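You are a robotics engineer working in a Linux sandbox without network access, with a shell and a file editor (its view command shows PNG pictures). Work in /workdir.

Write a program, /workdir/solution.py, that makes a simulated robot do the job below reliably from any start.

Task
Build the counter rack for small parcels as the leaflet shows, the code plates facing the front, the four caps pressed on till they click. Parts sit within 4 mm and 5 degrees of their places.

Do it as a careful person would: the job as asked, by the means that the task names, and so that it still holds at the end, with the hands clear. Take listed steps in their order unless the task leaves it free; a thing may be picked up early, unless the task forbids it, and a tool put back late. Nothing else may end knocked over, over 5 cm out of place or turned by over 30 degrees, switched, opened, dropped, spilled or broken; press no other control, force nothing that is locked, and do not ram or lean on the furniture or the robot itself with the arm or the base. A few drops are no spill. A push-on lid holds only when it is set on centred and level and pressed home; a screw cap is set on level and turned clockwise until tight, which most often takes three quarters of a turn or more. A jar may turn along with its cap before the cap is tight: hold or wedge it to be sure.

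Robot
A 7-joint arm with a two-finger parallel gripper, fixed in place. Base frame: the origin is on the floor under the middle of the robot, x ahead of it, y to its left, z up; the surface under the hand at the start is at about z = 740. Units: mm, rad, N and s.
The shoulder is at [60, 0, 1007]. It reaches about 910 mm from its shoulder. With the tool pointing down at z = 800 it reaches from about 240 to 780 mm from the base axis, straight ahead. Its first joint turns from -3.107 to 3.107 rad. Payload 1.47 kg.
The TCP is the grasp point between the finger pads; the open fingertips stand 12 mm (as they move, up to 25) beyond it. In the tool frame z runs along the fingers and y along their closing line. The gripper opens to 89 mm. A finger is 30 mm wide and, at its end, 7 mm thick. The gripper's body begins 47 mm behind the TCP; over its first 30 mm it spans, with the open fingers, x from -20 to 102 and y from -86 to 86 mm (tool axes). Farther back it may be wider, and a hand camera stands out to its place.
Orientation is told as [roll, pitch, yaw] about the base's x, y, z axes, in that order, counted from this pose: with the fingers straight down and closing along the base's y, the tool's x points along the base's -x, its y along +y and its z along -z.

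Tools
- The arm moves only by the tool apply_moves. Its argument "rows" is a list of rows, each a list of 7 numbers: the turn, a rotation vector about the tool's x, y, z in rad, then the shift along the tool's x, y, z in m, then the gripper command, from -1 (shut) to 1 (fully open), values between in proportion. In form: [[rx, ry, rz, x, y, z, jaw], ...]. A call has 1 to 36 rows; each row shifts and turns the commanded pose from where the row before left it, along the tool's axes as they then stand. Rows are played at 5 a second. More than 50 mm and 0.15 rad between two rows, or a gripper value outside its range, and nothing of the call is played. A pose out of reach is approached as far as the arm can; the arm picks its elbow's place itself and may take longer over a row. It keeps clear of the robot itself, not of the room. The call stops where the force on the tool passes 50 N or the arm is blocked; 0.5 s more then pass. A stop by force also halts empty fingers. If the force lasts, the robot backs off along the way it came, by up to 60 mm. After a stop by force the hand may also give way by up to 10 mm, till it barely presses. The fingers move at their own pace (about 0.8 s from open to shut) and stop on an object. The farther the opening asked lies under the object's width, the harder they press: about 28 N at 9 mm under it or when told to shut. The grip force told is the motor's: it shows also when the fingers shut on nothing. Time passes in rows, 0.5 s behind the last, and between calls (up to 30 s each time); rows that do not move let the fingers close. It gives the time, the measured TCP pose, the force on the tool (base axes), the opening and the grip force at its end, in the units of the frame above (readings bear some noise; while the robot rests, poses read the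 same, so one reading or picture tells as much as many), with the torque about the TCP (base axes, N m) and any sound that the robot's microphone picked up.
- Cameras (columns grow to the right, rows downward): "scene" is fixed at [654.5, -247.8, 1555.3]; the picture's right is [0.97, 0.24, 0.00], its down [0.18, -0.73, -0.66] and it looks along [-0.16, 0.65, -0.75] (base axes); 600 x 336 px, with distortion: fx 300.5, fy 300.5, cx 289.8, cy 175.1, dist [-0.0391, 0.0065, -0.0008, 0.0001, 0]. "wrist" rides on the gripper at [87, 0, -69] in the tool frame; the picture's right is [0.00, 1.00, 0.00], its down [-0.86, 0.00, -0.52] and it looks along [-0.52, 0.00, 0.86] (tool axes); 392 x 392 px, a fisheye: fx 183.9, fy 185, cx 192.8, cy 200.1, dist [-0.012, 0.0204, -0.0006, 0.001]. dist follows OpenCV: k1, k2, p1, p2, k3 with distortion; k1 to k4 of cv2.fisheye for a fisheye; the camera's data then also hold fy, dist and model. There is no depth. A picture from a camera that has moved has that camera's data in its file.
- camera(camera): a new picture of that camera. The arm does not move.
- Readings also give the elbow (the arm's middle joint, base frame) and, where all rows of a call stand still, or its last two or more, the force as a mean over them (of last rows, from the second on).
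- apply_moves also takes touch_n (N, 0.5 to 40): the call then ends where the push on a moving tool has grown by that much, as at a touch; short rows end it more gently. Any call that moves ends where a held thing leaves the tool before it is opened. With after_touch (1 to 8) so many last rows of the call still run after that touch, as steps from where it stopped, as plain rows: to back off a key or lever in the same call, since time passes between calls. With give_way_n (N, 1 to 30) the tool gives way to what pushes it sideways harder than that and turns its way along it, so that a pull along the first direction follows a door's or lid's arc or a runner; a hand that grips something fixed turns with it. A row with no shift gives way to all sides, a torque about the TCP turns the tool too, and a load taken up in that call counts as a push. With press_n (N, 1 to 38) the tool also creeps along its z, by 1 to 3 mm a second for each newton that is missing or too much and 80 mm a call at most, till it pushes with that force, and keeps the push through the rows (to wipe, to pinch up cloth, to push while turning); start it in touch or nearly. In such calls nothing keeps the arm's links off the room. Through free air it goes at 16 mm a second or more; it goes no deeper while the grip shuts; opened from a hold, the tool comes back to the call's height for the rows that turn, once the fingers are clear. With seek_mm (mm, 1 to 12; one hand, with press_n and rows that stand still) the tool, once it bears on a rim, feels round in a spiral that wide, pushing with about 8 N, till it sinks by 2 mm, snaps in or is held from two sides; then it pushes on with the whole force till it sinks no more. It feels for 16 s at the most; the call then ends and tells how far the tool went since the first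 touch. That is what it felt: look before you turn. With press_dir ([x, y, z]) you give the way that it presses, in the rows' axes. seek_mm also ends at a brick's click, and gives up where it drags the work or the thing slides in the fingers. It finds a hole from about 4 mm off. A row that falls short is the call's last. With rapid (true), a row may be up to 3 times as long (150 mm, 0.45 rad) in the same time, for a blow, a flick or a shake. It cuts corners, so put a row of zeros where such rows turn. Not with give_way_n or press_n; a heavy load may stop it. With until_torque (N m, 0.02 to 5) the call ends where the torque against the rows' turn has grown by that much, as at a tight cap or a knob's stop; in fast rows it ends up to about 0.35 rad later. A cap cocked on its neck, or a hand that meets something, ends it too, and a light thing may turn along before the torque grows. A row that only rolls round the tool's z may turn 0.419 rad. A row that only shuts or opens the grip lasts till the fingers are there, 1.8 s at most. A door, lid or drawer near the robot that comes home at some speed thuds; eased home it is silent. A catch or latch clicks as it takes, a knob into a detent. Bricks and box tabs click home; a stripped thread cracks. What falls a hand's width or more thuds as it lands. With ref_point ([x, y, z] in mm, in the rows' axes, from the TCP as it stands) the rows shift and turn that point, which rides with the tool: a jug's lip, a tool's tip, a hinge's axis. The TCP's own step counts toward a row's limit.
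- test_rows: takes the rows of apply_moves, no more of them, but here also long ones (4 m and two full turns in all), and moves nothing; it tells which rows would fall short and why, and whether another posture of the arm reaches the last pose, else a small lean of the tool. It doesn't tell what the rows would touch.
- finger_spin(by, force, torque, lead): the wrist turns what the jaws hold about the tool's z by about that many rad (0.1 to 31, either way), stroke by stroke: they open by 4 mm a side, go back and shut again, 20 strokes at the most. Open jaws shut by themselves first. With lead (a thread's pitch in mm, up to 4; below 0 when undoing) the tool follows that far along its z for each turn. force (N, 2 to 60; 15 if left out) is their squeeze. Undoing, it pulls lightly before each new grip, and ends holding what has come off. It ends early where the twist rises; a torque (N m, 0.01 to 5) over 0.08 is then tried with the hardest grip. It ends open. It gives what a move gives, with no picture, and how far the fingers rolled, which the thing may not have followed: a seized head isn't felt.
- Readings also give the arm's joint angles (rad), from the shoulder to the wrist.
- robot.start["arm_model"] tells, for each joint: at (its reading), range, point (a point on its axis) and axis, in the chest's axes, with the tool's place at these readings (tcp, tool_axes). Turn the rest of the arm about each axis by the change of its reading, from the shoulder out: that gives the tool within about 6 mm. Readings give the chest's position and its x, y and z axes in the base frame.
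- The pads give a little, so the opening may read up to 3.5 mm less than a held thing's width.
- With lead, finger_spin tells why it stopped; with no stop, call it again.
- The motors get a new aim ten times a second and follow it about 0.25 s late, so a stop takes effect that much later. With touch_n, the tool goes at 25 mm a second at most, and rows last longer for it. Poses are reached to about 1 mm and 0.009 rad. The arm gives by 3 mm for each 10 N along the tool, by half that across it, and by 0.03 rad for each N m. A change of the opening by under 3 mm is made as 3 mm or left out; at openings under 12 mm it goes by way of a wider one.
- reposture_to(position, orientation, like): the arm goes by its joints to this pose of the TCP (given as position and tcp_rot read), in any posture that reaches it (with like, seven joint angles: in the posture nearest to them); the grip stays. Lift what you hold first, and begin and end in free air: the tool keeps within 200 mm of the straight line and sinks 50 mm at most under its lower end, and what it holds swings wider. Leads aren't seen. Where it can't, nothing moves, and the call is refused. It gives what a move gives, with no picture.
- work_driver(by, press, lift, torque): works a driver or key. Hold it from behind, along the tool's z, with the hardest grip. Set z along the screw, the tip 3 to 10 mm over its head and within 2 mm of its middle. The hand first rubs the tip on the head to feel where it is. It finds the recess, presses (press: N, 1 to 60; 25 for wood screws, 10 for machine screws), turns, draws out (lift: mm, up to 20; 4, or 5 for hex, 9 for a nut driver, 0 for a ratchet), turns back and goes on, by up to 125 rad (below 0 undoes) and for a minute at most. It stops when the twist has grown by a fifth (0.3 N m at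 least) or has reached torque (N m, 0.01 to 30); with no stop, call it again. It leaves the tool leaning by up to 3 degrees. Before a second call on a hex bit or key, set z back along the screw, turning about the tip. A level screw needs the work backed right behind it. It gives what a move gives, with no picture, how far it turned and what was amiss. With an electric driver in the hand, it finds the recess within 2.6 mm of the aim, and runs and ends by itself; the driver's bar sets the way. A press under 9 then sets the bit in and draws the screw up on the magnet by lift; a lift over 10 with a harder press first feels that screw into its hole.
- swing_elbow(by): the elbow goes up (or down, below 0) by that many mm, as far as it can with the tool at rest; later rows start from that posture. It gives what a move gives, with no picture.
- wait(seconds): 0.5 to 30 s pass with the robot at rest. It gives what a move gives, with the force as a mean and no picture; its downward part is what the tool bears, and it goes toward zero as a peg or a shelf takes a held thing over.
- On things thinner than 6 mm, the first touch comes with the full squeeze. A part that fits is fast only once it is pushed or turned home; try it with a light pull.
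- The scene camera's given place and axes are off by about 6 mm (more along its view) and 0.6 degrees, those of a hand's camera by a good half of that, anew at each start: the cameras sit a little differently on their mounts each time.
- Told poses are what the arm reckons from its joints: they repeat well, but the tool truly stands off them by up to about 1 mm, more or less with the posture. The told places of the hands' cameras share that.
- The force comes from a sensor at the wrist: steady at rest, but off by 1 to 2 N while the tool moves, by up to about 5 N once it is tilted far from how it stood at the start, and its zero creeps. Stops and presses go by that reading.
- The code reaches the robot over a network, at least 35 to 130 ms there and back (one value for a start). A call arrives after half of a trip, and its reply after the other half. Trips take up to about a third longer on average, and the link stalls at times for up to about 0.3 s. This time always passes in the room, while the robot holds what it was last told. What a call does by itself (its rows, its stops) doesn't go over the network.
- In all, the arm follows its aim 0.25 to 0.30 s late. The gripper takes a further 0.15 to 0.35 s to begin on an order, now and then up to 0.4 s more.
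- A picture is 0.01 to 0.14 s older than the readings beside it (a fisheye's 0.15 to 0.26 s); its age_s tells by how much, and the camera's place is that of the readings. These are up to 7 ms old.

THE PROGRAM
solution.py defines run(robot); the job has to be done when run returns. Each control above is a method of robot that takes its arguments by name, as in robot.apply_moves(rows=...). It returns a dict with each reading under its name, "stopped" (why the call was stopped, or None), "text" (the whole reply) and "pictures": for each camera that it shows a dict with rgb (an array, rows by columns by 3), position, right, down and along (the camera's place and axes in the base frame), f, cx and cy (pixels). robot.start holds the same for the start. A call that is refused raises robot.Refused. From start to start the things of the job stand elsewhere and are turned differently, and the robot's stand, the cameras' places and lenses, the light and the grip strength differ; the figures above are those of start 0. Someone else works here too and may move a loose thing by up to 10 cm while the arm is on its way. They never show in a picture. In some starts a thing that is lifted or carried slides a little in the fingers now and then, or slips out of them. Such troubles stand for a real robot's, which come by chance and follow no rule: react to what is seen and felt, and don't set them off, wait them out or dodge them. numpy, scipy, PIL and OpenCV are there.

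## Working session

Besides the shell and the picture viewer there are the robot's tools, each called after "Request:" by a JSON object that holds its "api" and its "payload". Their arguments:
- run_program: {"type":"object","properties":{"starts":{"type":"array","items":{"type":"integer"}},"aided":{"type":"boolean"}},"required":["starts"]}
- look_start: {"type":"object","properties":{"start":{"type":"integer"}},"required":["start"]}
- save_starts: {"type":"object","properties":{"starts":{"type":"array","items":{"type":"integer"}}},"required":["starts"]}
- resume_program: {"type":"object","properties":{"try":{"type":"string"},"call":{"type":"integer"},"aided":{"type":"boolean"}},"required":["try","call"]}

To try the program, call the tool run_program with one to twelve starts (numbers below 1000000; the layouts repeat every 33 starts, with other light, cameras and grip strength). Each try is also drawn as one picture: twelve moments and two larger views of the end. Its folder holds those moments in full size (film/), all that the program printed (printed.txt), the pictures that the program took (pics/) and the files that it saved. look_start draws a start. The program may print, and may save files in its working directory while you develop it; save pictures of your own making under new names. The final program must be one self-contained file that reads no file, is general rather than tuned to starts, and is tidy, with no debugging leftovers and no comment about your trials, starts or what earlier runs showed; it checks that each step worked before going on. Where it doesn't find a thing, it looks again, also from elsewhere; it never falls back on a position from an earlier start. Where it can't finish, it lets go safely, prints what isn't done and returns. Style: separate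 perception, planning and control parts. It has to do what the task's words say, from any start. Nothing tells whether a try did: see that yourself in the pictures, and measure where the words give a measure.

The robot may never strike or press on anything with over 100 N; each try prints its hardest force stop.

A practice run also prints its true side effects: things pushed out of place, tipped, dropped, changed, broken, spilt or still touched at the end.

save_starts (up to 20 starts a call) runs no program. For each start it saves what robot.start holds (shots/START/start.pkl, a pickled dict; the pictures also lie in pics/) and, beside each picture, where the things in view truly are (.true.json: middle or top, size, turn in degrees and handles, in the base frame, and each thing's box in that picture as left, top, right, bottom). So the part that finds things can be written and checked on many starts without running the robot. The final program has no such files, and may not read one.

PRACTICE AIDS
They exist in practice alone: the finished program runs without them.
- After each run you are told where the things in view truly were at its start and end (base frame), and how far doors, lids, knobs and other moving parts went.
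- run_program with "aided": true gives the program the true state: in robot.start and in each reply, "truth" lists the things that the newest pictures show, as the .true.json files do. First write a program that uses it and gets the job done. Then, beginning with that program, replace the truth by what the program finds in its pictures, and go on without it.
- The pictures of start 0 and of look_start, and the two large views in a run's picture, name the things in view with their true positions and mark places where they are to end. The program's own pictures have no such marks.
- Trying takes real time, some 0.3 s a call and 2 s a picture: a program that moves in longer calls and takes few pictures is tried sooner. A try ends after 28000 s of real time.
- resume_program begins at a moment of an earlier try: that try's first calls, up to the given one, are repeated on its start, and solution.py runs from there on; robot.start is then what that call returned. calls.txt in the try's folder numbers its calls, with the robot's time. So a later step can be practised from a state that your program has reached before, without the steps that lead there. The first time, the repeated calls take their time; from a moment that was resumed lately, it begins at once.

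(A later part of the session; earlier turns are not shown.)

Request:
{"api": "run_program", "payload": {"starts": [1,3,6,11,12,13,19,22,25,27,28,30], "aided": true}}

```text
start 1: the program ran to its end; ended at 17 s after 13 calls; force stops 0; side effects: none; picture: runs/009_start1/film.png
truly, at the start (base frame, mm): rack base middle [529.0, 441.0, 762.0], turned -55.0 degrees; rack post middle [378.0, 680.0, 833.0], turned -45.0 degrees; rack post middle [415.0, 643.0, 833.0], turned -45.0 degrees; rack post middle [339.0, 640.0, 833.0], turned -45.0 degrees; rack post middle [375.0, 603.0, 833.0], turned -45.0 degrees; front beam middle [362.0, 284.0, 753.0], turned 142.0 degrees; rear beam middle [363.0, 391.0, 753.0], turned 128.0 degrees; shelf panel middle [214.0, 560.0, 764.0], turned 45.0 degrees; wire back middle [143.0, 658.0, 766.0], turned 51.0 degrees; shelf divider middle [663.0, 313.0, 768.0], turned -45.0 degrees; shelf divider middle [692.0, 284.0, 768.0], turned -45.0 degrees; shelf divider middle [720.0, 256.0, 768.0], turned -45.0 degrees; shelf divider middle [748.0, 228.0, 768.0], turned -45.0 degrees; shelf divider middle [776.0, 199.0, 768.0], turned -45.0 degrees; code plate middle [602.0, 211.0, 763.0], turned -45.0 degrees; code plate middle [675.0, 138.0, 763.0], turned -45.0 degrees
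truly, at the end (base frame, mm): rack base middle [529.0, 441.0, 762.0], turned -55.0 degrees; rack post middle [378.0, 680.0, 833.0], turned -45.0 degrees; rack post middle [415.0, 643.0, 833.0], turned -45.0 degrees; rack post middle [339.0, 640.0, 833.0], turned -45.0 degrees; rack post middle [375.0, 603.0, 833.0], turned -45.0 degrees; front beam middle [362.0, 284.0, 753.0], turned 142.0 degrees; rear beam middle [363.0, 391.0, 753.0], turned 128.0 degrees; shelf panel middle [214.0, 560.0, 764.0], turned 45.0 degrees; wire back middle [143.0, 658.0, 766.0], turned 51.0 degrees; shelf divider middle [663.0, 313.0, 768.0], turned -45.0 degrees; shelf divider middle [692.0, 284.0, 768.0], turned -45.0 degrees; shelf divider middle [720.0, 256.0, 768.0], turned -45.0 degrees; shelf divider middle [748.0, 228.0, 768.0], turned -45.0 degrees; shelf divider middle [776.0, 199.0, 768.0], turned -45.0 degrees; code plate middle [602.0, 211.0, 763.0], turned -45.0 degrees; code plate middle [675.0, 138.0, 763.0], turned -45.0 degrees
None [124. 124. 124. 124. 124.] [-0.21  0.17  0.    1.66 -0.51  1.5   1.97] [0.621, 0.271, -0.956, 1.677, -0.316, 1.426, 1.831] [-0.3  1.1  0. ] [0.11 0.13 0.24]

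start 3: the program ran to its end; ended at 17 s after 13 calls; force stops 0; side effects: none; picture: runs/009_start3/film.png
truly, at the start (base frame, mm): rack base middle [539.0, 288.0, 762.0], turned -46.0 degrees; rack post middle [378.0, 538.0, 833.0], turned -45.0 degrees; rack post middle [415.0, 501.0, 833.0], turned -45.0 degrees; rack post middle [339.0, 499.0, 833.0], turned -45.0 degrees; rack post middle [375.0, 462.0, 833.0], turned -45.0 degrees; front beam middle [373.0, 123.0, 753.0], turned -45.0 degrees; rear beam middle [381.0, 191.0, 753.0], turned 139.0 degrees; shelf panel middle [160.0, 382.0, 761.0], turned -33.0 degrees; wire back middle [270.0, 634.0, 766.0], turned -171.0 degrees; shelf divider middle [663.0, 171.0, 768.0], turned -45.0 degrees; shelf divider middle [692.0, 143.0, 768.0], turned -45.0 degrees; shelf divider middle [720.0, 115.0, 768.0], turned -45.0 degrees; shelf divider middle [748.0, 86.0, 768.0], turned -45.0 degrees; shelf divider middle [776.0, 58.0, 768.0], turned -45.0 degrees; code plate middle [602.0, 70.0, 763.0], turned -45.0 degrees; code plate middle [675.0, -4.0, 763.0], turned -45.0 degrees
truly, at the end (base frame, mm): rack base middle [539.0, 288.0, 762.0], turned -46.0 degrees; rack post middle [378.0, 538.0, 833.0], turned -45.0 degrees; rack post middle [415.0, 501.0, 833.0], turned -45.0 degrees; rack post middle [339.0, 499.0, 833.0], turned -45.0 degrees; rack post middle [375.0, 462.0, 833.0], turned -45.0 degrees; front beam middle [373.0, 123.0, 753.0], turned -45.0 degrees; rear beam middle [381.0, 191.0, 753.0], turned 139.0 degrees; shelf panel middle [160.0, 382.0, 761.0], turned -33.0 degrees; wire back middle [270.0, 634.0, 766.0], turned -171.0 degrees; shelf divider middle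 [720.0, 115.0, 768.0], turned -45.0 degrees; shelf divider middle [748.0, 86.0, 768.0], turned -45.0 degrees; shelf divider middle [776.0, 58.0, 768.0], turned -45.0 degrees; code plate middle [675.0, -4.0, 763.0], turned -45.0 degrees; post cap middle [562.0, 47.0, 747.0], turned -40.0 degrees; post cap middle [538.0, 103.0, 747.0], turned -85.0 degrees; post cap middle [509.0, -42.0, 747.0], turned -23.0 degrees
None [124. 124. 124. 124. 124.] [-0.21  0.17  0.    1.66 -0.51  1.5   1.97] [0.679, 0.29, -1.026, 1.679, -0.288, 1.422, 1.813] [-0.1 -1.  -0.1] [0.14 0.15 0.16]

start 6: the program ran to its end; ended at 18 s after 13 calls; force stops 0; side effects: none; picture: runs/009_start6/film.png
truly, at the start (base frame, mm): rack base middle [458.0, 442.0, 762.0], turned 125.0 degrees; rack post middle [308.0, 680.0, 833.0], turned -45.0 degrees; rack post middle [344.0, 643.0, 833.0], turned -45.0 degrees; rack post middle [268.0, 640.0, 833.0], turned -45.0 degrees; rack post middle [305.0, 603.0, 833.0], turned -45.0 degrees; front beam middle [257.0, 299.0, 753.0], turned -38.0 degrees; rear beam middle [284.0, 369.0, 753.0], turned 134.0 degrees; shelf panel middle [119.0, 559.0, 764.0], turned -136.0 degrees; wire back middle [79.0, 688.0, 766.0], turned 46.0 degrees; shelf divider middle [593.0, 313.0, 768.0], turned -45.0 degrees; shelf divider middle [621.0, 284.0, 768.0], turned -45.0 degrees; shelf divider middle [649.0, 256.0, 768.0], turned -45.0 degrees; shelf divider middle [677.0, 228.0, 768.0], turned -45.0 degrees; shelf divider middle [706.0, 199.0, 768.0], turned -45.0 degrees; code plate middle [531.0, 211.0, 763.0], turned -45.0 degrees; code plate middle [605.0, 138.0, 763.0], turned -45.0 degrees
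truly, at the end (base frame, mm): rack base middle [458.0, 442.0, 762.0], turned 125.0 degrees; rack post middle [308.0, 680.0, 833.0], turned -45.0 degrees; rack post middle [344.0, 643.0, 833.0], turned -45.0 degrees; rack post middle [268.0, 640.0, 833.0], turned -45.0 degrees; rack post middle [305.0, 603.0, 833.0], turned -45.0 degrees; front beam middle [257.0, 299.0, 753.0], turned -38.0 degrees; rear beam middle [284.0, 369.0, 753.0], turned 134.0 degrees; shelf panel middle [119.0, 559.0, 764.0], turned -136.0 degrees; wire back middle [79.0, 688.0, 766.0], turned 46.0 degrees; shelf divider middle [593.0, 313.0, 768.0], turned -45.0 degrees; shelf divider middle [621.0, 284.0, 768.0], turned -45.0 degrees; shelf divider middle [649.0, 256.0, 768.0], turned -45.0 degrees; shelf divider middle [677.0, 228.0, 768.0], turned -45.0 degrees; shelf divider middle [706.0, 199.0, 768.0], turned -45.0 degrees; code plate middle [531.0, 211.0, 763.0], turned -45.0 degrees; code plate middle [605.0, 138.0, 763.0], turned -45.0 degrees
None [124. 124. 124. 124. 124.] [ 1.89  0.17  0.    1.66 -0.51  1.5   1.97] [1.065, 0.267, 0.953, 1.648, -0.698, 1.611, 2.098] [-0.4  0.7  0. ] [0.12 0.1  0.2 ]

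start 11: the program ran to its end; ended at 17 s after 13 calls; force stops 0; side effects: none; picture: runs/009_start11/film.png
truly, at the start (base frame, mm): rack base middle [488.0, 432.0, 762.0], turned -50.0 degrees; rack post middle [343.0, 644.0, 833.0], turned -45.0 degrees; rack post middle [380.0, 607.0, 833.0], turned -45.0 degrees; rack post middle [303.0, 605.0, 833.0], turned -45.0 degrees; rack post middle [340.0, 568.0, 833.0], turned -45.0 degrees; front beam middle [298.0, 261.0, 753.0], turned -51.0 degrees; rear beam middle [395.0, 296.0, 753.0], turned 130.0 degrees; shelf panel middle [121.0, 471.0, 763.0], turned 144.0 degrees; wire back middle [272.0, 756.0, 766.0], turned 58.0 degrees; shelf divider middle [628.0, 277.0, 768.0], turned -45.0 degrees; shelf divider middle [656.0, 249.0, 768.0], turned -45.0 degrees; shelf divider middle [684.0, 221.0, 768.0], turned -45.0 degrees; shelf divider middle [713.0, 192.0, 768.0], turned -45.0 degrees; shelf divider middle [741.0, 164.0, 768.0], turned -45.0 degrees; code plate middle [566.0, 176.0, 763.0], turned -45.0 degrees; code plate middle [640.0, 103.0, 763.0], turned -45.0 degrees
truly, at the end (base frame, mm): rack base middle [488.0, 432.0, 762.0], turned -50.0 degrees; rack post middle [343.0, 644.0, 833.0], turned -45.0 degrees; rack post middle [380.0, 607.0, 833.0], turned -45.0 degrees; rack post middle [303.0, 605.0, 833.0], turned -45.0 degrees; rack post middle [340.0, 568.0, 833.0], turned -45.0 degrees; front beam middle [298.0, 261.0, 753.0], turned -51.0 degrees; rear beam middle [395.0, 296.0, 753.0], turned 130.0 degrees; shelf panel middle [121.0, 471.0, 763.0], turned 144.0 degrees; wire back middle [272.0, 756.0, 766.0], turned 58.0 degrees; shelf divider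 middle [628.0, 277.0, 768.0], turned -45.0 degrees; shelf divider middle [656.0, 249.0, 768.0], turned -45.0 degrees; shelf divider middle [684.0, 221.0, 768.0], turned -45.0 degrees; shelf divider middle [713.0, 192.0, 768.0], turned -45.0 degrees; shelf divider middle [741.0, 164.0, 768.0], turned -45.0 degrees; code plate middle [566.0, 176.0, 763.0], turned -45.0 degrees; code plate middle [640.0, 103.0, 763.0], turned -45.0 degrees
None [124. 124. 124. 124. 124.] [-0.21  0.17  0.    1.66 -0.51  1.5   1.97] [0.639, 0.269, -0.977, 1.681, -0.311, 1.424, 1.822] [-0.1  0.9 -0. ] [0.17 0.16 0.16]

start 12: the program ran to its end; ended at 18 s after 13 calls; force stops 0; side effects: none; picture: runs/009_start12/film.png
truly, at the start (base frame, mm): rack base middle [485.0, 420.0, 762.0], turned -41.0 degrees; rack post middle [343.0, 644.0, 833.0], turned -45.0 degrees; rack post middle [380.0, 607.0, 833.0], turned -45.0 degrees; rack post middle [303.0, 605.0, 833.0], turned -45.0 degrees; rack post middle [340.0, 568.0, 833.0], turned -45.0 degrees; front beam middle [350.0, 251.0, 753.0], turned -45.0 degrees; rear beam middle [387.0, 315.0, 753.0], turned 139.0 degrees; shelf panel middle [215.0, 488.0, 762.0], turned -123.0 degrees; wire back middle [195.0, 692.0, 766.0], turned 55.0 degrees; shelf divider middle [628.0, 277.0, 768.0], turned -45.0 degrees; shelf divider middle [656.0, 249.0, 768.0], turned -45.0 degrees; shelf divider middle [684.0, 221.0, 768.0], turned -45.0 degrees; shelf divider middle [713.0, 192.0, 768.0], turned -45.0 degrees; shelf divider middle [741.0, 164.0, 768.0], turned -45.0 degrees; code plate middle [566.0, 176.0, 763.0], turned -45.0 degrees; code plate middle [640.0, 103.0, 763.0], turned -45.0 degrees
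truly, at the end (base frame, mm): rack base middle [485.0, 420.0, 762.0], turned -41.0 degrees; rack post middle [343.0, 644.0, 833.0], turned -45.0 degrees; rack post middle [380.0, 607.0, 833.0], turned -45.0 degrees; rack post middle [303.0, 605.0, 833.0], turned -45.0 degrees; rack post middle [340.0, 568.0, 833.0], turned -45.0 degrees; front beam middle [350.0, 251.0, 753.0], turned -45.0 degrees; rear beam middle [387.0, 315.0, 753.0], turned 139.0 degrees; shelf panel middle [215.0, 488.0, 762.0], turned -123.0 degrees; wire back middle [195.0, 692.0, 766.0], turned 55.0 degrees; shelf divider middle [628.0, 277.0, 768.0], turned -45.0 degrees; shelf divider middle [656.0, 249.0, 768.0], turned -45.0 degrees; shelf divider middle [684.0, 221.0, 768.0], turned -45.0 degrees; shelf divider middle [713.0, 192.0, 768.0], turned -45.0 degrees; shelf divider middle [741.0, 164.0, 768.0], turned -45.0 degrees; code plate middle [566.0, 176.0, 763.0], turned -45.0 degrees; code plate middle [640.0, 103.0, 763.0], turned -45.0 degrees
None [124. 124. 124. 124. 124.] [-0.21  0.17  0.    1.66 -0.51  1.5   1.97] [0.628, 0.269, -0.962, 1.679, -0.318, 1.428, 1.833] [-0.2  0.9 -0.1] [0.13 0.09 0.16]

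start 13: the program ran to its end; ended at 16 s after 13 calls; force stops 0; side effects: none; picture: runs/009_start13/film.png
truly, at the start (base frame, mm): rack base middle [448.0, 423.0, 762.0], turned -48.0 degrees; rack post middle [343.0, 644.0, 833.0], turned -45.0 degrees; rack post middle [380.0, 607.0, 833.0], turned -45.0 degrees; rack post middle [303.0, 605.0, 833.0], turned -45.0 degrees; rack post middle [340.0, 568.0, 833.0], turned -45.0 degrees; front beam middle [339.0, 258.0, 753.0], turned -48.0 degrees; rear beam middle [382.0, 304.0, 753.0], turned 130.0 degrees; shelf panel middle [215.0, 637.0, 759.0], turned 45.0 degrees; wire back middle [157.0, 728.0, 766.0], turned -139.0 degrees; shelf divider middle [628.0, 277.0, 768.0], turned -45.0 degrees; shelf divider middle [656.0, 249.0, 768.0], turned -45.0 degrees; shelf divider middle [684.0, 221.0, 768.0], turned -45.0 degrees; shelf divider middle [713.0, 192.0, 768.0], turned -45.0 degrees; shelf divider middle [741.0, 164.0, 768.0], turned -45.0 degrees; code plate middle [566.0, 176.0, 763.0], turned -45.0 degrees; code plate middle [640.0, 103.0, 763.0], turned -45.0 degrees
truly, at the end (base frame, mm): rack base middle [448.0, 423.0, 762.0], turned -48.0 degrees; rack post middle [343.0, 644.0, 833.0], turned -45.0 degrees; rack post middle [380.0, 607.0, 833.0], turned -45.0 degrees; rack post middle [303.0, 605.0, 833.0], turned -45.0 degrees; rack post middle [340.0, 568.0, 833.0], turned -45.0 degrees; front beam middle [339.0, 258.0, 753.0], turned -48.0 degrees; rear beam middle [382.0, 304.0, 753.0], turned 130.0 degrees; shelf panel middle [215.0, 637.0, 759.0], turned 45.0 degrees; wire back middle [157.0, 728.0, 766.0], turned -139.0 degrees; shelf divider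 middle [628.0, 277.0, 768.0], turned -45.0 degrees; shelf divider middle [656.0, 249.0, 768.0], turned -45.0 degrees; shelf divider middle [684.0, 221.0, 768.0], turned -45.0 degrees; shelf divider middle [713.0, 192.0, 768.0], turned -45.0 degrees; shelf divider middle [741.0, 164.0, 768.0], turned -45.0 degrees; code plate middle [566.0, 176.0, 763.0], turned -45.0 degrees; post cap middle [464.0, 108.0, 747.0], turned 173.0 degrees
None [124. 124. 124. 124. 124.] [-0.21  0.17  0.    1.66 -0.51  1.5   1.97] [0.642, 0.274, -0.979, 1.679, -0.309, 1.426, 1.826] [ 0.2  0.7 -0.1] [0.12 0.15 0.13]

start 19: the program ran to its end; ended at 14 s after 13 calls; force stops 0; side effects: none; picture: runs/009_start19/film.png
truly, at the start (base frame, mm): rack base middle [539.0, -21.0, 762.0], turned -96.0 degrees; rack post middle [598.0, 213.0, 833.0], turned -90.0 degrees; rack post middle [598.0, 161.0, 833.0], turned -90.0 degrees; rack post middle [542.0, 213.0, 833.0], turned -90.0 degrees; rack post middle [542.0, 161.0, 833.0], turned -90.0 degrees; front beam middle [288.0, -19.0, 753.0], turned -89.0 degrees; rear beam middle [361.0, 1.0, 753.0], turned 97.0 degrees; shelf panel middle [397.0, 245.0, 764.0], turned 0.0 degrees; wire back middle [431.0, 397.0, 766.0], turned 178.0 degrees; shelf divider middle [540.0, -248.0, 768.0], turned -90.0 degrees; shelf divider middle [540.0, -288.0, 768.0], turned -90.0 degrees; shelf divider middle [540.0, -328.0, 768.0], turned -90.0 degrees; shelf divider middle [540.0, -368.0, 768.0], turned -90.0 degrees; shelf divider middle [540.0, -408.0, 768.0], turned -90.0 degrees; code plate middle [425.0, -276.0, 763.0], turned -90.0 degrees; code plate middle [425.0, -380.0, 763.0], turned -90.0 degrees
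truly, at the end (base frame, mm): rack base middle [539.0, -21.0, 762.0], turned -96.0 degrees; rack post middle [598.0, 213.0, 833.0], turned -90.0 degrees; rack post middle [598.0, 161.0, 833.0], turned -90.0 degrees; rack post middle [542.0, 213.0, 833.0], turned -90.0 degrees; rack post middle [542.0, 161.0, 833.0], turned -90.0 degrees; front beam middle [288.0, -19.0, 753.0], turned -89.0 degrees; rear beam middle [361.0, 1.0, 753.0], turned 97.0 degrees; shelf panel middle [397.0, 245.0, 764.0], turned 0.0 degrees; wire back middle [431.0, 397.0, 766.0], turned 178.0 degrees; shelf divider middle [540.0, -248.0, 768.0], turned -90.0 degrees; shelf divider middle [540.0, -288.0, 768.0], turned -90.0 degrees; shelf divider middle [540.0, -328.0, 768.0], turned -90.0 degrees; shelf divider middle [540.0, -368.0, 768.0], turned -90.0 degrees; shelf divider middle [540.0, -408.0, 768.0], turned -90.0 degrees; code plate middle [425.0, -276.0, 763.0], turned -90.0 degrees; code plate middle [425.0, -380.0, 763.0], turned -90.0 degrees
None [124. 124. 124. 124. 124.] [ 1.89  0.17  0.    1.66 -0.51  1.5   1.97] [1.045, 0.279, 0.981, 1.646, -0.709, 1.616, 2.105] [-0.5  1.  -0.2] [0.29 0.17 0.16]

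start 22: the program ran to its end; ended at 18 s after 13 calls; force stops 0; side effects: none; picture: runs/009_start22/film.png
truly, at the start (base frame, mm): rack base middle [492.0, 403.0, 762.0], turned -56.0 degrees; rack post middle [343.0, 644.0, 833.0], turned -45.0 degrees; rack post middle [380.0, 607.0, 833.0], turned -45.0 degrees; rack post middle [303.0, 605.0, 833.0], turned -45.0 degrees; rack post middle [340.0, 568.0, 833.0], turned -45.0 degrees; front beam middle [326.0, 279.0, 753.0], turned -40.0 degrees; rear beam middle [369.0, 316.0, 753.0], turned 135.0 degrees; shelf panel middle [191.0, 479.0, 763.0], turned 56.0 degrees; wire back middle [180.0, 717.0, 766.0], turned -130.0 degrees; shelf divider middle [628.0, 277.0, 768.0], turned -45.0 degrees; shelf divider middle [656.0, 249.0, 768.0], turned -45.0 degrees; shelf divider middle [684.0, 221.0, 768.0], turned -45.0 degrees; shelf divider middle [713.0, 192.0, 768.0], turned -45.0 degrees; shelf divider middle [741.0, 164.0, 768.0], turned -45.0 degrees; code plate middle [566.0, 176.0, 763.0], turned -45.0 degrees; code plate middle [640.0, 103.0, 763.0], turned -45.0 degrees
truly, at the end (base frame, mm): rack base middle [492.0, 403.0, 762.0], turned -56.0 degrees; rack post middle [343.0, 644.0, 833.0], turned -45.0 degrees; rack post middle [380.0, 607.0, 833.0], turned -45.0 degrees; rack post middle [303.0, 605.0, 833.0], turned -45.0 degrees; rack post middle [340.0, 568.0, 833.0], turned -45.0 degrees; front beam middle [326.0, 279.0, 753.0], turned -40.0 degrees; rear beam middle [369.0, 316.0, 753.0], turned 135.0 degrees; shelf panel middle [191.0, 479.0, 763.0], turned 56.0 degrees; wire back middle [180.0, 717.0, 766.0], turned -130.0 degrees; shelf divider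 middle [628.0, 277.0, 768.0], turned -45.0 degrees; shelf divider middle [656.0, 249.0, 768.0], turned -45.0 degrees; shelf divider middle [684.0, 221.0, 768.0], turned -45.0 degrees; shelf divider middle [713.0, 192.0, 768.0], turned -45.0 degrees; shelf divider middle [741.0, 164.0, 768.0], turned -45.0 degrees; code plate middle [566.0, 176.0, 763.0], turned -45.0 degrees; code plate middle [640.0, 103.0, 763.0], turned -45.0 degrees
None [124. 124. 124. 124. 124.] [-0.21  0.17  0.    1.66 -0.51  1.5   1.97] [0.604, 0.257, -0.929, 1.677, -0.332, 1.435, 1.843] [ 1.1  0.1 -0.1] [0.17 0.19 0.08]

start 25: the program ran to its end; ended at 13 s after 13 calls; force stops 0; side effects: none; picture: runs/009_start25/film.png
truly, at the start (base frame, mm): rack base middle [712.0, 27.0, 762.0], turned 88.0 degrees; rack post middle [748.0, 263.0, 833.0], turned -90.0 degrees; rack post middle [748.0, 211.0, 833.0], turned -90.0 degrees; rack post middle [692.0, 263.0, 833.0], turned -90.0 degrees; rack post middle [692.0, 211.0, 833.0], turned -90.0 degrees; front beam middle [434.0, 55.0, 753.0], turned -88.0 degrees; rear beam middle [528.0, -12.0, 753.0], turned -110.0 degrees; shelf panel middle [492.0, 362.0, 759.0], turned -67.0 degrees; wire back middle [802.0, 353.0, 766.0], turned -180.0 degrees; shelf divider middle [690.0, -198.0, 768.0], turned -90.0 degrees; shelf divider middle [690.0, -238.0, 768.0], turned -90.0 degrees; shelf divider middle [690.0, -278.0, 768.0], turned -90.0 degrees; shelf divider middle [690.0, -318.0, 768.0], turned -90.0 degrees; shelf divider middle [690.0, -358.0, 768.0], turned -90.0 degrees; code plate middle [575.0, -226.0, 763.0], turned -90.0 degrees; code plate middle [575.0, -330.0, 763.0], turned -90.0 degrees
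truly, at the end (base frame, mm): rack base middle [712.0, 27.0, 762.0], turned 88.0 degrees; rack post middle [748.0, 263.0, 833.0], turned -90.0 degrees; rack post middle [748.0, 211.0, 833.0], turned -90.0 degrees; rack post middle [692.0, 263.0, 833.0], turned -90.0 degrees; rack post middle [692.0, 211.0, 833.0], turned -90.0 degrees; front beam middle [434.0, 55.0, 753.0], turned -88.0 degrees; rear beam middle [528.0, -12.0, 753.0], turned -110.0 degrees; shelf panel middle [492.0, 362.0, 759.0], turned -67.0 degrees; wire back middle [802.0, 353.0, 766.0], turned -180.0 degrees; shelf divider middle [690.0, -198.0, 768.0], turned -90.0 degrees; shelf divider middle [690.0, -238.0, 768.0], turned -90.0 degrees; shelf divider middle [690.0, -278.0, 768.0], turned -90.0 degrees; shelf divider middle [690.0, -318.0, 768.0], turned -90.0 degrees; shelf divider middle [690.0, -358.0, 768.0], turned -90.0 degrees; code plate middle [575.0, -226.0, 763.0], turned -90.0 degrees; code plate middle [575.0, -330.0, 763.0], turned -90.0 degrees
None [124. 124. 124. 124. 124.] [ 1.89  0.17  0.    1.66 -0.51  1.5   1.97] [1.052, 0.279, 0.976, 1.644, -0.71, 1.618, 2.108] [ 0.1  0.9 -0.1] [0.29 0.23 0.1 ]

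start 27: the program ran to its end; ended at 17 s after 13 calls; force stops 0; side effects: none; picture: runs/009_start27/film.png
truly, at the start (base frame, mm): rack base middle [522.0, 340.0, 762.0], turned -43.0 degrees; rack post middle [378.0, 609.0, 833.0], turned -45.0 degrees; rack post middle [415.0, 572.0, 833.0], turned -45.0 degrees; rack post middle [339.0, 569.0, 833.0], turned -45.0 degrees; rack post middle [375.0, 532.0, 833.0], turned -45.0 degrees; front beam middle [312.0, 263.0, 753.0], turned -34.0 degrees; rear beam middle [450.0, 237.0, 753.0], turned 133.0 degrees; shelf panel middle [243.0, 676.0, 749.0], turned 17.0 degrees; wire back middle [557.0, 515.0, 766.0], turned 141.0 degrees; shelf divider middle [663.0, 242.0, 768.0], turned -45.0 degrees; shelf divider middle [692.0, 214.0, 768.0], turned -45.0 degrees; shelf divider middle [720.0, 185.0, 768.0], turned -45.0 degrees; shelf divider middle [748.0, 157.0, 768.0], turned -45.0 degrees; shelf divider middle [776.0, 129.0, 768.0], turned -45.0 degrees; code plate middle [602.0, 141.0, 763.0], turned -45.0 degrees; code plate middle [675.0, 67.0, 763.0], turned -45.0 degrees
truly, at the end (base frame, mm): rack base middle [522.0, 340.0, 762.0], turned -43.0 degrees; rack post middle [378.0, 609.0, 833.0], turned -45.0 degrees; rack post middle [415.0, 572.0, 833.0], turned -45.0 degrees; rack post middle [339.0, 569.0, 833.0], turned -45.0 degrees; rack post middle [375.0, 532.0, 833.0], turned -45.0 degrees; front beam middle [312.0, 263.0, 753.0], turned -34.0 degrees; rear beam middle [450.0, 237.0, 753.0], turned 133.0 degrees; shelf panel middle [243.0, 676.0, 749.0], turned 17.0 degrees; wire back middle [557.0, 515.0, 766.0], turned 141.0 degrees; shelf divider middle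 [663.0, 242.0, 768.0], turned -45.0 degrees; shelf divider middle [692.0, 214.0, 768.0], turned -45.0 degrees; shelf divider middle [720.0, 185.0, 768.0], turned -45.0 degrees; shelf divider middle [748.0, 157.0, 768.0], turned -45.0 degrees; shelf divider middle [776.0, 129.0, 768.0], turned -45.0 degrees; code plate middle [675.0, 67.0, 763.0], turned -45.0 degrees; post cap middle [542.0, 48.0, 747.0], turned -60.0 degrees
None [124. 124. 124. 124. 124.] [-0.21  0.17  0.    1.66 -0.51  1.5   1.97] [0.644, 0.279, -0.984, 1.676, -0.305, 1.426, 1.822] [-0.7  0.9 -0.1] [0.12 0.16 0.1 ]

start 28: the program ran to its end; ended at 16 s after 13 calls; force stops 0; side effects: none; picture: runs/009_start28/film.png
truly, at the start (base frame, mm): rack base middle [385.0, 432.0, 762.0], turned -29.0 degrees; rack post middle [237.0, 680.0, 833.0], turned -45.0 degrees; rack post middle [274.0, 643.0, 833.0], turned -45.0 degrees; rack post middle [197.0, 640.0, 833.0], turned -45.0 degrees; rack post middle [234.0, 603.0, 833.0], turned -45.0 degrees; front beam middle [148.0, 334.0, 753.0], turned 139.0 degrees; rear beam middle [252.0, 329.0, 753.0], turned -49.0 degrees; shelf panel middle [72.0, 560.0, 764.0], turned 45.0 degrees; wire back middle [44.0, 755.0, 766.0], turned -121.0 degrees; shelf divider middle [522.0, 313.0, 768.0], turned -45.0 degrees; shelf divider middle [550.0, 284.0, 768.0], turned -45.0 degrees; shelf divider middle [578.0, 256.0, 768.0], turned -45.0 degrees; shelf divider middle [607.0, 228.0, 768.0], turned -45.0 degrees; shelf divider middle [635.0, 199.0, 768.0], turned -45.0 degrees; code plate middle [460.0, 211.0, 763.0], turned -45.0 degrees; code plate middle [534.0, 138.0, 763.0], turned -45.0 degrees
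truly, at the end (base frame, mm): rack base middle [385.0, 432.0, 762.0], turned -29.0 degrees; rack post middle [237.0, 680.0, 833.0], turned -45.0 degrees; rack post middle [274.0, 643.0, 833.0], turned -45.0 degrees; rack post middle [197.0, 640.0, 833.0], turned -45.0 degrees; rack post middle [234.0, 603.0, 833.0], turned -45.0 degrees; front beam middle [148.0, 334.0, 753.0], turned 139.0 degrees; rear beam middle [252.0, 329.0, 753.0], turned -49.0 degrees; shelf panel middle [72.0, 560.0, 764.0], turned 45.0 degrees; shelf divider middle [607.0, 228.0, 768.0], turned -45.0 degrees; shelf divider middle [635.0, 199.0, 768.0], turned -45.0 degrees; post cap middle [305.0, 197.0, 747.0], turned -50.0 degrees; post cap middle [529.0, 2.0, 747.0], turned -74.0 degrees; ice brick middle [735.0, -21.0, 774.0], turned 45.0 degrees
None [124. 124. 124. 124. 124.] [-0.21  0.17  0.    1.66 -0.51  1.5   1.97] [0.644, 0.258, -0.976, 1.689, -0.319, 1.419, 1.834] [ 0.4  0.5 -0.3] [0.12 0.14 0.23]

start 30: the program ran to its end; ended at 17 s after 13 calls; force stops 0; side effects: none; picture: runs/009_start30/film.png
truly, at the start (base frame, mm): rack base middle [491.0, 397.0, 762.0], turned 144.0 degrees; rack post middle [343.0, 644.0, 833.0], turned -45.0 degrees; rack post middle [380.0, 607.0, 833.0], turned -45.0 degrees; rack post middle [303.0, 605.0, 833.0], turned -45.0 degrees; rack post middle [340.0, 568.0, 833.0], turned -45.0 degrees; front beam middle [331.0, 261.0, 753.0], turned -48.0 degrees; rear beam middle [370.0, 308.0, 753.0], turned 139.0 degrees; shelf panel middle [178.0, 525.0, 764.0], turned 45.0 degrees; wire back middle [79.0, 631.0, 766.0], turned -113.0 degrees; shelf divider middle [628.0, 277.0, 768.0], turned -45.0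 degrees; shelf divider middle [656.0, 249.0, 768.0], turned -45.0 degrees; shelf divider middle [684.0, 221.0, 768.0], turned -45.0 degrees; shelf divider middle [713.0, 192.0, 768.0], turned -45.0 degrees; shelf divider middle [741.0, 164.0, 768.0], turned -45.0 degrees; code plate middle [566.0, 176.0, 763.0], turned -45.0 degrees; code plate middle [640.0, 103.0, 763.0], turned -45.0 degrees
truly, at the end (base frame, mm): rack base middle [491.0, 397.0, 762.0], turned 144.0 degrees; rack post middle [303.0, 605.0, 833.0], turned -45.0 degrees; rack post middle [340.0, 568.0, 833.0], turned -45.0 degrees; front beam middle [331.0, 261.0, 753.0], turned -48.0 degrees; rear beam middle [370.0, 308.0, 753.0], turned 139.0 degrees; shelf panel middle [178.0, 525.0, 764.0], turned 45.0 degrees; wire back middle [79.0, 631.0, 766.0], turned -113.0 degrees; shelf divider middle [741.0, 164.0, 768.0], turned -45.0 degrees; post cap middle [507.0, 139.0, 747.0], turned -55.0 degrees; post cap middle [584.0, 63.0, 747.0], turned -79.0 degrees; post cap middle [536.0, 21.0, 747.0], turned -38.0 degrees; post cap middle [582.0, -19.0, 747.0], turned -161.0 degrees
None [124. 124. 124. 124. 124.] [-0.21  0.17  0.    1.66 -0.51  1.5   1.97] [0.627, 0.271, -0.963, 1.677, -0.311, 1.424, 1.826] [ 0.2  0.9 -0.1] [0.15 0.21 0.18]
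```

```bash
cd /workdir; ls; ls src dev runs; cat dev/mk.sh; cat src/10_geometry.py src/20_parts.py
```

```text
dev
pics
runs
shots
solution.py
src
start0
dev:
a.png
b.png
c.png
d.png
e.png
e1.py
e2.py
e3.py
e4.py
e5.py
e6.py
fit1.pkl
fit1.py
fit2.pkl
fit2.py
lib.py
m.py
m2.py
mk.sh
model.py
params.py
pshapes.py
rec.py
v1.py
v2.py
v3.py

runs:
003_start27
004_start0
005_start0
006_start0
007_start0
008_start0
009_start1
009_start11
009_start12
009_start13
009_start19
009_start22
009_start25
009_start27
009_start28
009_start3
009_start30
009_start6

src:
10_geometry.py
20_parts.py
30_camera.py
50_kinematics.py
70_arm.py
#!/bin/bash
# usage: mk.sh [extra dev files]
cd /workdir; cat src/*.py "$@" > solution.py
"""Builds the counter rack: finds each part in the pictures, picks it up and fits it in its place.

Lengths are in mm, angles in rad, forces in N; a pose is a 4 x 4 matrix.
"""
import functools
import itertools

import cv2
import numpy as np
from scipy.spatial.transform import Rotation

# ======================================================================================
# Geometry
# ======================================================================================

TABLE_Z = 740.0
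X, Y, Z = np.eye(3)
FINGERS_DOWN = np.diag([-1.0, 1.0, -1.0])


def turn(vector):
    return Rotation.from_rotvec(vector).as_matrix()


def turn_vector(rotation):
    return Rotation.from_matrix(rotation).as_rotvec()


def pose(position=(0, 0, 0), rotation=None):
    result = np.eye(4)
    result[:3, 3] = position
    if rotation is not None:
        result[:3, :3] = rotation
    return result


def flat_pose(x, y, z, yaw=0.0):
    return pose((x, y, z), turn(Z * yaw))


def inverse(a):
    return pose(-a[:3, :3].T @ a[:3, 3], a[:3, :3].T)


def apply(a, points):
    return np.asarray(points, float) @ a[:3, :3].T + a[:3, 3]


def shifted(a, shift):
    """The pose moved by a shift in the axes of its parent frame."""
    return pose(a[:3, 3] + shift, a[:3, :3])


def nudged(a, twist):
    """The pose moved by (shift, turn) in its own axes."""
    return a @ pose(twist[:3], turn(twist[3:]))


def twist_between(a, b):
    step = inverse(a) @ b
    return np.r_[step[:3, 3], turn_vector(step[:3, :3])]


def gap(a, b):
    """Distance and angle between two poses."""
    twist = twist_between(a, b)
    return np.linalg.norm(twist[:3]), np.linalg.norm(twist[3:])


def between(a, b, share):
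    return nudged(a, twist_between(a, b) * share)


def yaw_of(a):
    return np.arctan2(a[1, 0], a[0, 0])


def lean_of(a):
    return np.arccos(np.clip(a[2, 2], -1, 1))


def unit(vectors):
    return vectors / (np.linalg.norm(vectors, axis=-1, keepdims=True) + 1e-12)


class Shape:
    """A solid made of six-sided blocks, with its edges cut into short pieces."""

    FACES = np.array([(0, 1, 2), (4, 6, 5), (0, 4, 1), (2, 3, 6), (0, 2, 4), (1, 5, 3)])
    EDGES = [(a, a | bit) for a in range(8) for bit in (1, 2, 4) if not a & bit]

    def __init__(self, blocks, piece=6.0):
        self.corners = np.array([corners for corners, _ in blocks], float)
        self.colours = np.array([colour for _, colour in blocks], float)
        a, b, c = (self.corners[:, self.FACES[:, i]] for i in range(3))
        self.normals = unit(np.cross(b - a, c - a))
        self.offsets = (self.normals * a).sum(-1)
        self.low = self.corners.min((0, 1))
        self.high = self.corners.max((0, 1))
        middles, spans = [], []
        for corners in self.corners:
            for i, j in self.EDGES:
                span = corners[j] - corners[i]
                count = int(np.ceil(np.linalg.norm(span) / piece - 1e-6))
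                middles += [corners[i] + span * (k + 0.5) / count for k in range(count)]
                spans += [span / max(count, 1)] * count
        _, first = np.unique(np.round(middles, 2) + 0.0, axis=0, return_index=True)
        self.points, self.spans = np.array(middles)[first], np.array(spans)[first]
        edges = np.linalg.norm(self.spans, axis=1) > 2.9
        self.edge_points, self.edge_spans = self.points[edges], self.spans[edges]

    def cast(self, origin, directions):
        """Depth, block and face of the first hit of each ray; the depth of a miss is infinite."""
        count = len(directions)
        depth, block, face = np.full(count, np.inf), np.zeros(count, int), np.zeros(count, int)
        with np.errstate(divide="ignore", invalid="ignore"):
            a, b = (self.low - origin) / directions, (self.high - origin) / directions
            rays = np.flatnonzero(np.maximum(a, b).min(1) >= np.minimum(a, b).max(1).clip(0))
            if len(rays) == 0:
                return depth, block, face
            slope = np.einsum("bfk,rk->fbr", self.normals, directions[rays], optimize=True)
            reach = (self.offsets - self.normals @ origin).T[..., None] / slope
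        entries = np.where(slope < 0, reach, -np.inf)
        entry, leave = entries.max(0), np.where(slope >= 0, reach, np.inf).min(0)
        entry[~((entry <= leave) & (entry > 0))] = np.inf
        first, index = entry.argmin(0), np.arange(len(rays))
        depth[rays], block[rays] = entry[first, index], first
        face[rays] = entries[:, first, index].argmax(0)
        return depth, block, face

    def clearance(self, points, within=40.0):
        """Least distance of the points from the solid (below 0 inside), up to `within`."""
        near = points[((points > self.low - within) & (points < self.high + within)).all(1)]
        if len(near) == 0:
            return within
        heights = self.normals.transpose(1, 0, 2) @ near.T - self.offsets.T[..., None]
        return min(within, heights.max(0).min())


def block(xs, ys, zs, colour, foot_inset=0.0, top_inset=0.0):
    """A box over three ranges (a single number spans both ways), its foot or top drawn in."""
    xs, ys, zs = ((-r, r) if np.isscalar(r) else sorted(r) for r in (xs, ys, zs))
    insets = (foot_inset, top_inset)
    corners = [(xs[i] + (1 - 2 * i) * insets[k], ys[j] + (1 - 2 * j) * insets[k], zs[k])
               for i, j, k in itertools.product((0, 1), repeat=3)]
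    return [(corners, colour)]


def tube(x, y, inner, wall, zs, colour):
    """Four upright walls round an opening with the given half sizes."""
    (a, b), walls = inner, []
    for side in (-1, 1):
        walls += block((x - a - wall, x + a + wall), (y + side * b, y + side * (b + wall)), zs, colour)
        walls += block((x + side * a, x + side * (a + wall)), (y - b, y + b), zs, colour)
    return walls


class Body:
    """A shape at a pose: in the base frame or, while it is held, in the tool frame."""

    def __init__(self, name, shape, at=None, held=False):
        self.name, self.shape, self.pose, self.held = name, shape, at, held

    def placed(self, tool):
        return tool @ self.pose if self.held else self.pose

    def moved_to(self, at, held=False):
        return Body(self.name, self.shape, at, held)


# ======================================================================================
# The kit and the hand. Each part has its origin in the middle of its foot, x along the rack,
# y towards the rack's back and z up, as it sits in the finished rack.
# ======================================================================================

TABLE = (84, 106, 80)
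LILAC = (112, 110, 128)
RED = (140, 42, 28)
WHITE = (160, 160, 160)
STEEL = (150, 152, 152)
BLUE = (28, 58, 112)
YELLOW = (175, 140, 25)
GREEN = (45, 120, 70)
PURPLE = (75, 35, 105)
BROWN = (85, 60, 45)
CREAM = (175, 175, 155)
DARK = (48, 48, 52)

POST_X, POST_Y = 125.2, 62.2
CORNERS = list(itertools.product((-1, 1), repeat=2))
DECK, SOCKET_TOP, SLOT_TOP = 16.0, 44.0, 26.5
LOWER_SLOTS, UPPER_SLOTS = (-56.25, 0.0, 56.25), (-38.0, 38.0)
BASE_POCKET_Y, BEAM_POCKET_Y = -74.2, -12.2
POST_LENGTH, COLLAR_TOP = 175.0, 84.0
BEAM_HEIGHT, LEDGE_TOP, POCKET_FLOOR, POCKET_TOP = 26.0, 16.0, 2.0, 13.2
PANEL_DECK, PANEL_HEIGHT = 8.5, 19.0
CAP_DEPTH = 11.0
TRAY_DECK, TRAY_TOP, STAND_DECK, STAND_TOP = 5.0, 14.5, 6.0, 27.5
TRAY_SLOTS = (-80.0, -40.0, 0.0, 40.0, 80.0)
TRAY_POCKETS = ((-52.0, -115.3), (52.0, -115.3))
STAND_SOCKETS = [(26.0 * i, 28.0 * j) for i, j in CORNERS]
MAX_OPENING = 89.0


def base_blocks():
    blocks = block(142, 82, (0, DECK - 0.4), LILAC)
    for i, j in CORNERS:
        blocks += tube(i * POST_X, j * POST_Y, (10.2, 10.2), 2.5, (DECK - 0.4, SOCKET_TOP), LILAC)
    for x in LOWER_SLOTS:
        blocks += tube(x, 0, (3.2, 52.2), 2.4, (DECK - 0.4, SLOT_TOP), LILAC)
    return blocks + tube(0, BASE_POCKET_Y, (33.6, 3.4), 2.0, (DECK - 0.4, 25.8), LILAC)


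def sleeve_blocks(height, colour):
    return [b for x in (-POST_X, POST_X) for b in tube(x, 0, (8.9, 8.9), 3.0, (0, height), colour)]


def beam_blocks(colour):
    """A bar with a sleeve at each end and a ledge for the shelf on its +y side."""
    return (sleeve_blocks(BEAM_HEIGHT, colour) + block(113.3, 5.9, (0.2, BEAM_HEIGHT - 0.2), colour)
            + block(113.3, (5.9, 13), (12.5, LEDGE_TOP - 0.2), colour))


def front_beam_blocks():
    return beam_blocks(RED) + tube(0, BEAM_POCKET_Y, (33.7, 2.95), 2.0, (0.4, POCKET_TOP), LILAC)


def panel_blocks():
    ribs = [b for x in UPPER_SLOTS for b in tube(x, 0, (3.1, 52), 2.6, (PANEL_DECK, PANEL_HEIGHT), LILAC)]
    return block(112.2, 55.3, (0, PANEL_DECK), LILAC) + ribs


def post_blocks():
    return (block(7.9, 7.9, (0, 4), STEEL, foot_inset=2.5) + block(7.9, 7.9, (4, 171), STEEL)
            + block(7.9, 7.9, (171, POST_LENGTH), STEEL, top_inset=2.5)
            + block(11, 11, (COLLAR_TOP - 2, COLLAR_TOP), STEEL))


def wire_back_blocks():
    blocks = sleeve_blocks(33.5, BLUE) + block(30, 4, (32, 52), BLUE)
    blocks += block(113.3, 1.7, (3, 6.5), BLUE) + block(110, 0.9, (26.5, 28.3), BLUE)
    for side in (-1, 1):
        blocks += block((30 * side, 112 * side), 1.7, (48.5, 52), BLUE)
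        blocks += block((108.5 * side, 112 * side), 1.7, (6.5, 48.5), BLUE)
    for x in range(-100, 101, 20):
        blocks += block((x - 0.9, x + 0.9), 0.9, (6.5, 48.5), BLUE)
    return blocks


def plate_blocks(colour):
    """A code plate, with its label on the -y face."""
    return block(31.8, 1.95, (0, 36), colour) + block(26.5, (-2.0, -1.95), (11, 32), WHITE)


def tray_blocks():
    blocks = block(97.6, (-139.5, 60), (0, TRAY_DECK), BROWN)
    for x in TRAY_SLOTS:
        blocks += tube(x, 0, (3.6, 53.5), 2.2, (TRAY_DECK, TRAY_TOP), BROWN)
    for x, y in TRAY_POCKETS:
        blocks += tube(x, y, (35, 4.2), 2.2, (TRAY_DECK, TRAY_TOP), BROWN)
    return blocks


def stand_blocks():
    blocks = block(46, 48, (0, STAND_DECK), BROWN)
    for x, y in STAND_SOCKETS:
        blocks += tube(x, y, (10.7, 10.7), 3.3, (STAND_DECK, STAND_TOP), BROWN)
    return blocks


def placed_blocks(blocks, at):
    return [(apply(at, corners), colour) for corners, colour in blocks]


def leaflet_blocks():
    return placed_blocks(block(210, 1.5, (0, 297), CREAM), pose(rotation=turn(X * -0.47)))


BASE = Shape(base_blocks())
FRONT_BEAM = Shape(front_beam_blocks())
REAR_BEAM = Shape(beam_blocks(WHITE))
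PANEL = Shape(panel_blocks())
POST = Shape(post_blocks())
WIRE_BACK = Shape(wire_back_blocks())
DIVIDER = Shape(block(1.55, 50, (0, 46), YELLOW))
GREEN_PLATE = Shape(plate_blocks(GREEN))
PURPLE_PLATE = Shape(plate_blocks(PURPLE))
CAP = Shape(block(11.3, 11.3, (0, 14.3), DARK), piece=4.0)
TRAY = Shape(tray_blocks())
STAND = Shape(stand_blocks())
LEAFLET = Shape(leaflet_blocks(), piece=12.0)


def fingertip_reach(opening):
    """How far the fingertips stand beyond the TCP."""
    return np.interp(opening, (0, 30, 44, 67, MAX_OPENING), (25, 25, 24, 19.8, 12.5))


@functools.cache
def hand_shape(opening):
    """Fingers, links, body, camera and wrist in the tool frame."""
    tip, inner = fingertip_reach(opening), opening / 2
    blocks = (block(21, 52, (-77, -47), WHITE) + block(38, 54, (-150, -77), WHITE)
              + block(50, 50, (-290, -150), WHITE) + block((-58, -38), 30, (-135, -77), DARK)
              + block((72, 104), 22, (-105, -49), DARK) + block((38, 72), 10, (-135, -85), DARK))
    for side in (-1, 1):
        for near, far, thickness in ((0, 20, 7), (20, 36, 10), (36, 43, 13), (43, 56, 19)):
            blocks += block(15, (side * inner, side * (inner + thickness)), (tip - far, tip - near), DARK)
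        blocks += block(18, (side * inner, side * (inner + 34)), (-47, min(tip - 56, -44)), DARK)
        blocks += block(18, (side * 52, side * max(inner + 42, 66)), (-100, -47), DARK)
    return Shape(blocks, piece=8.0)
```

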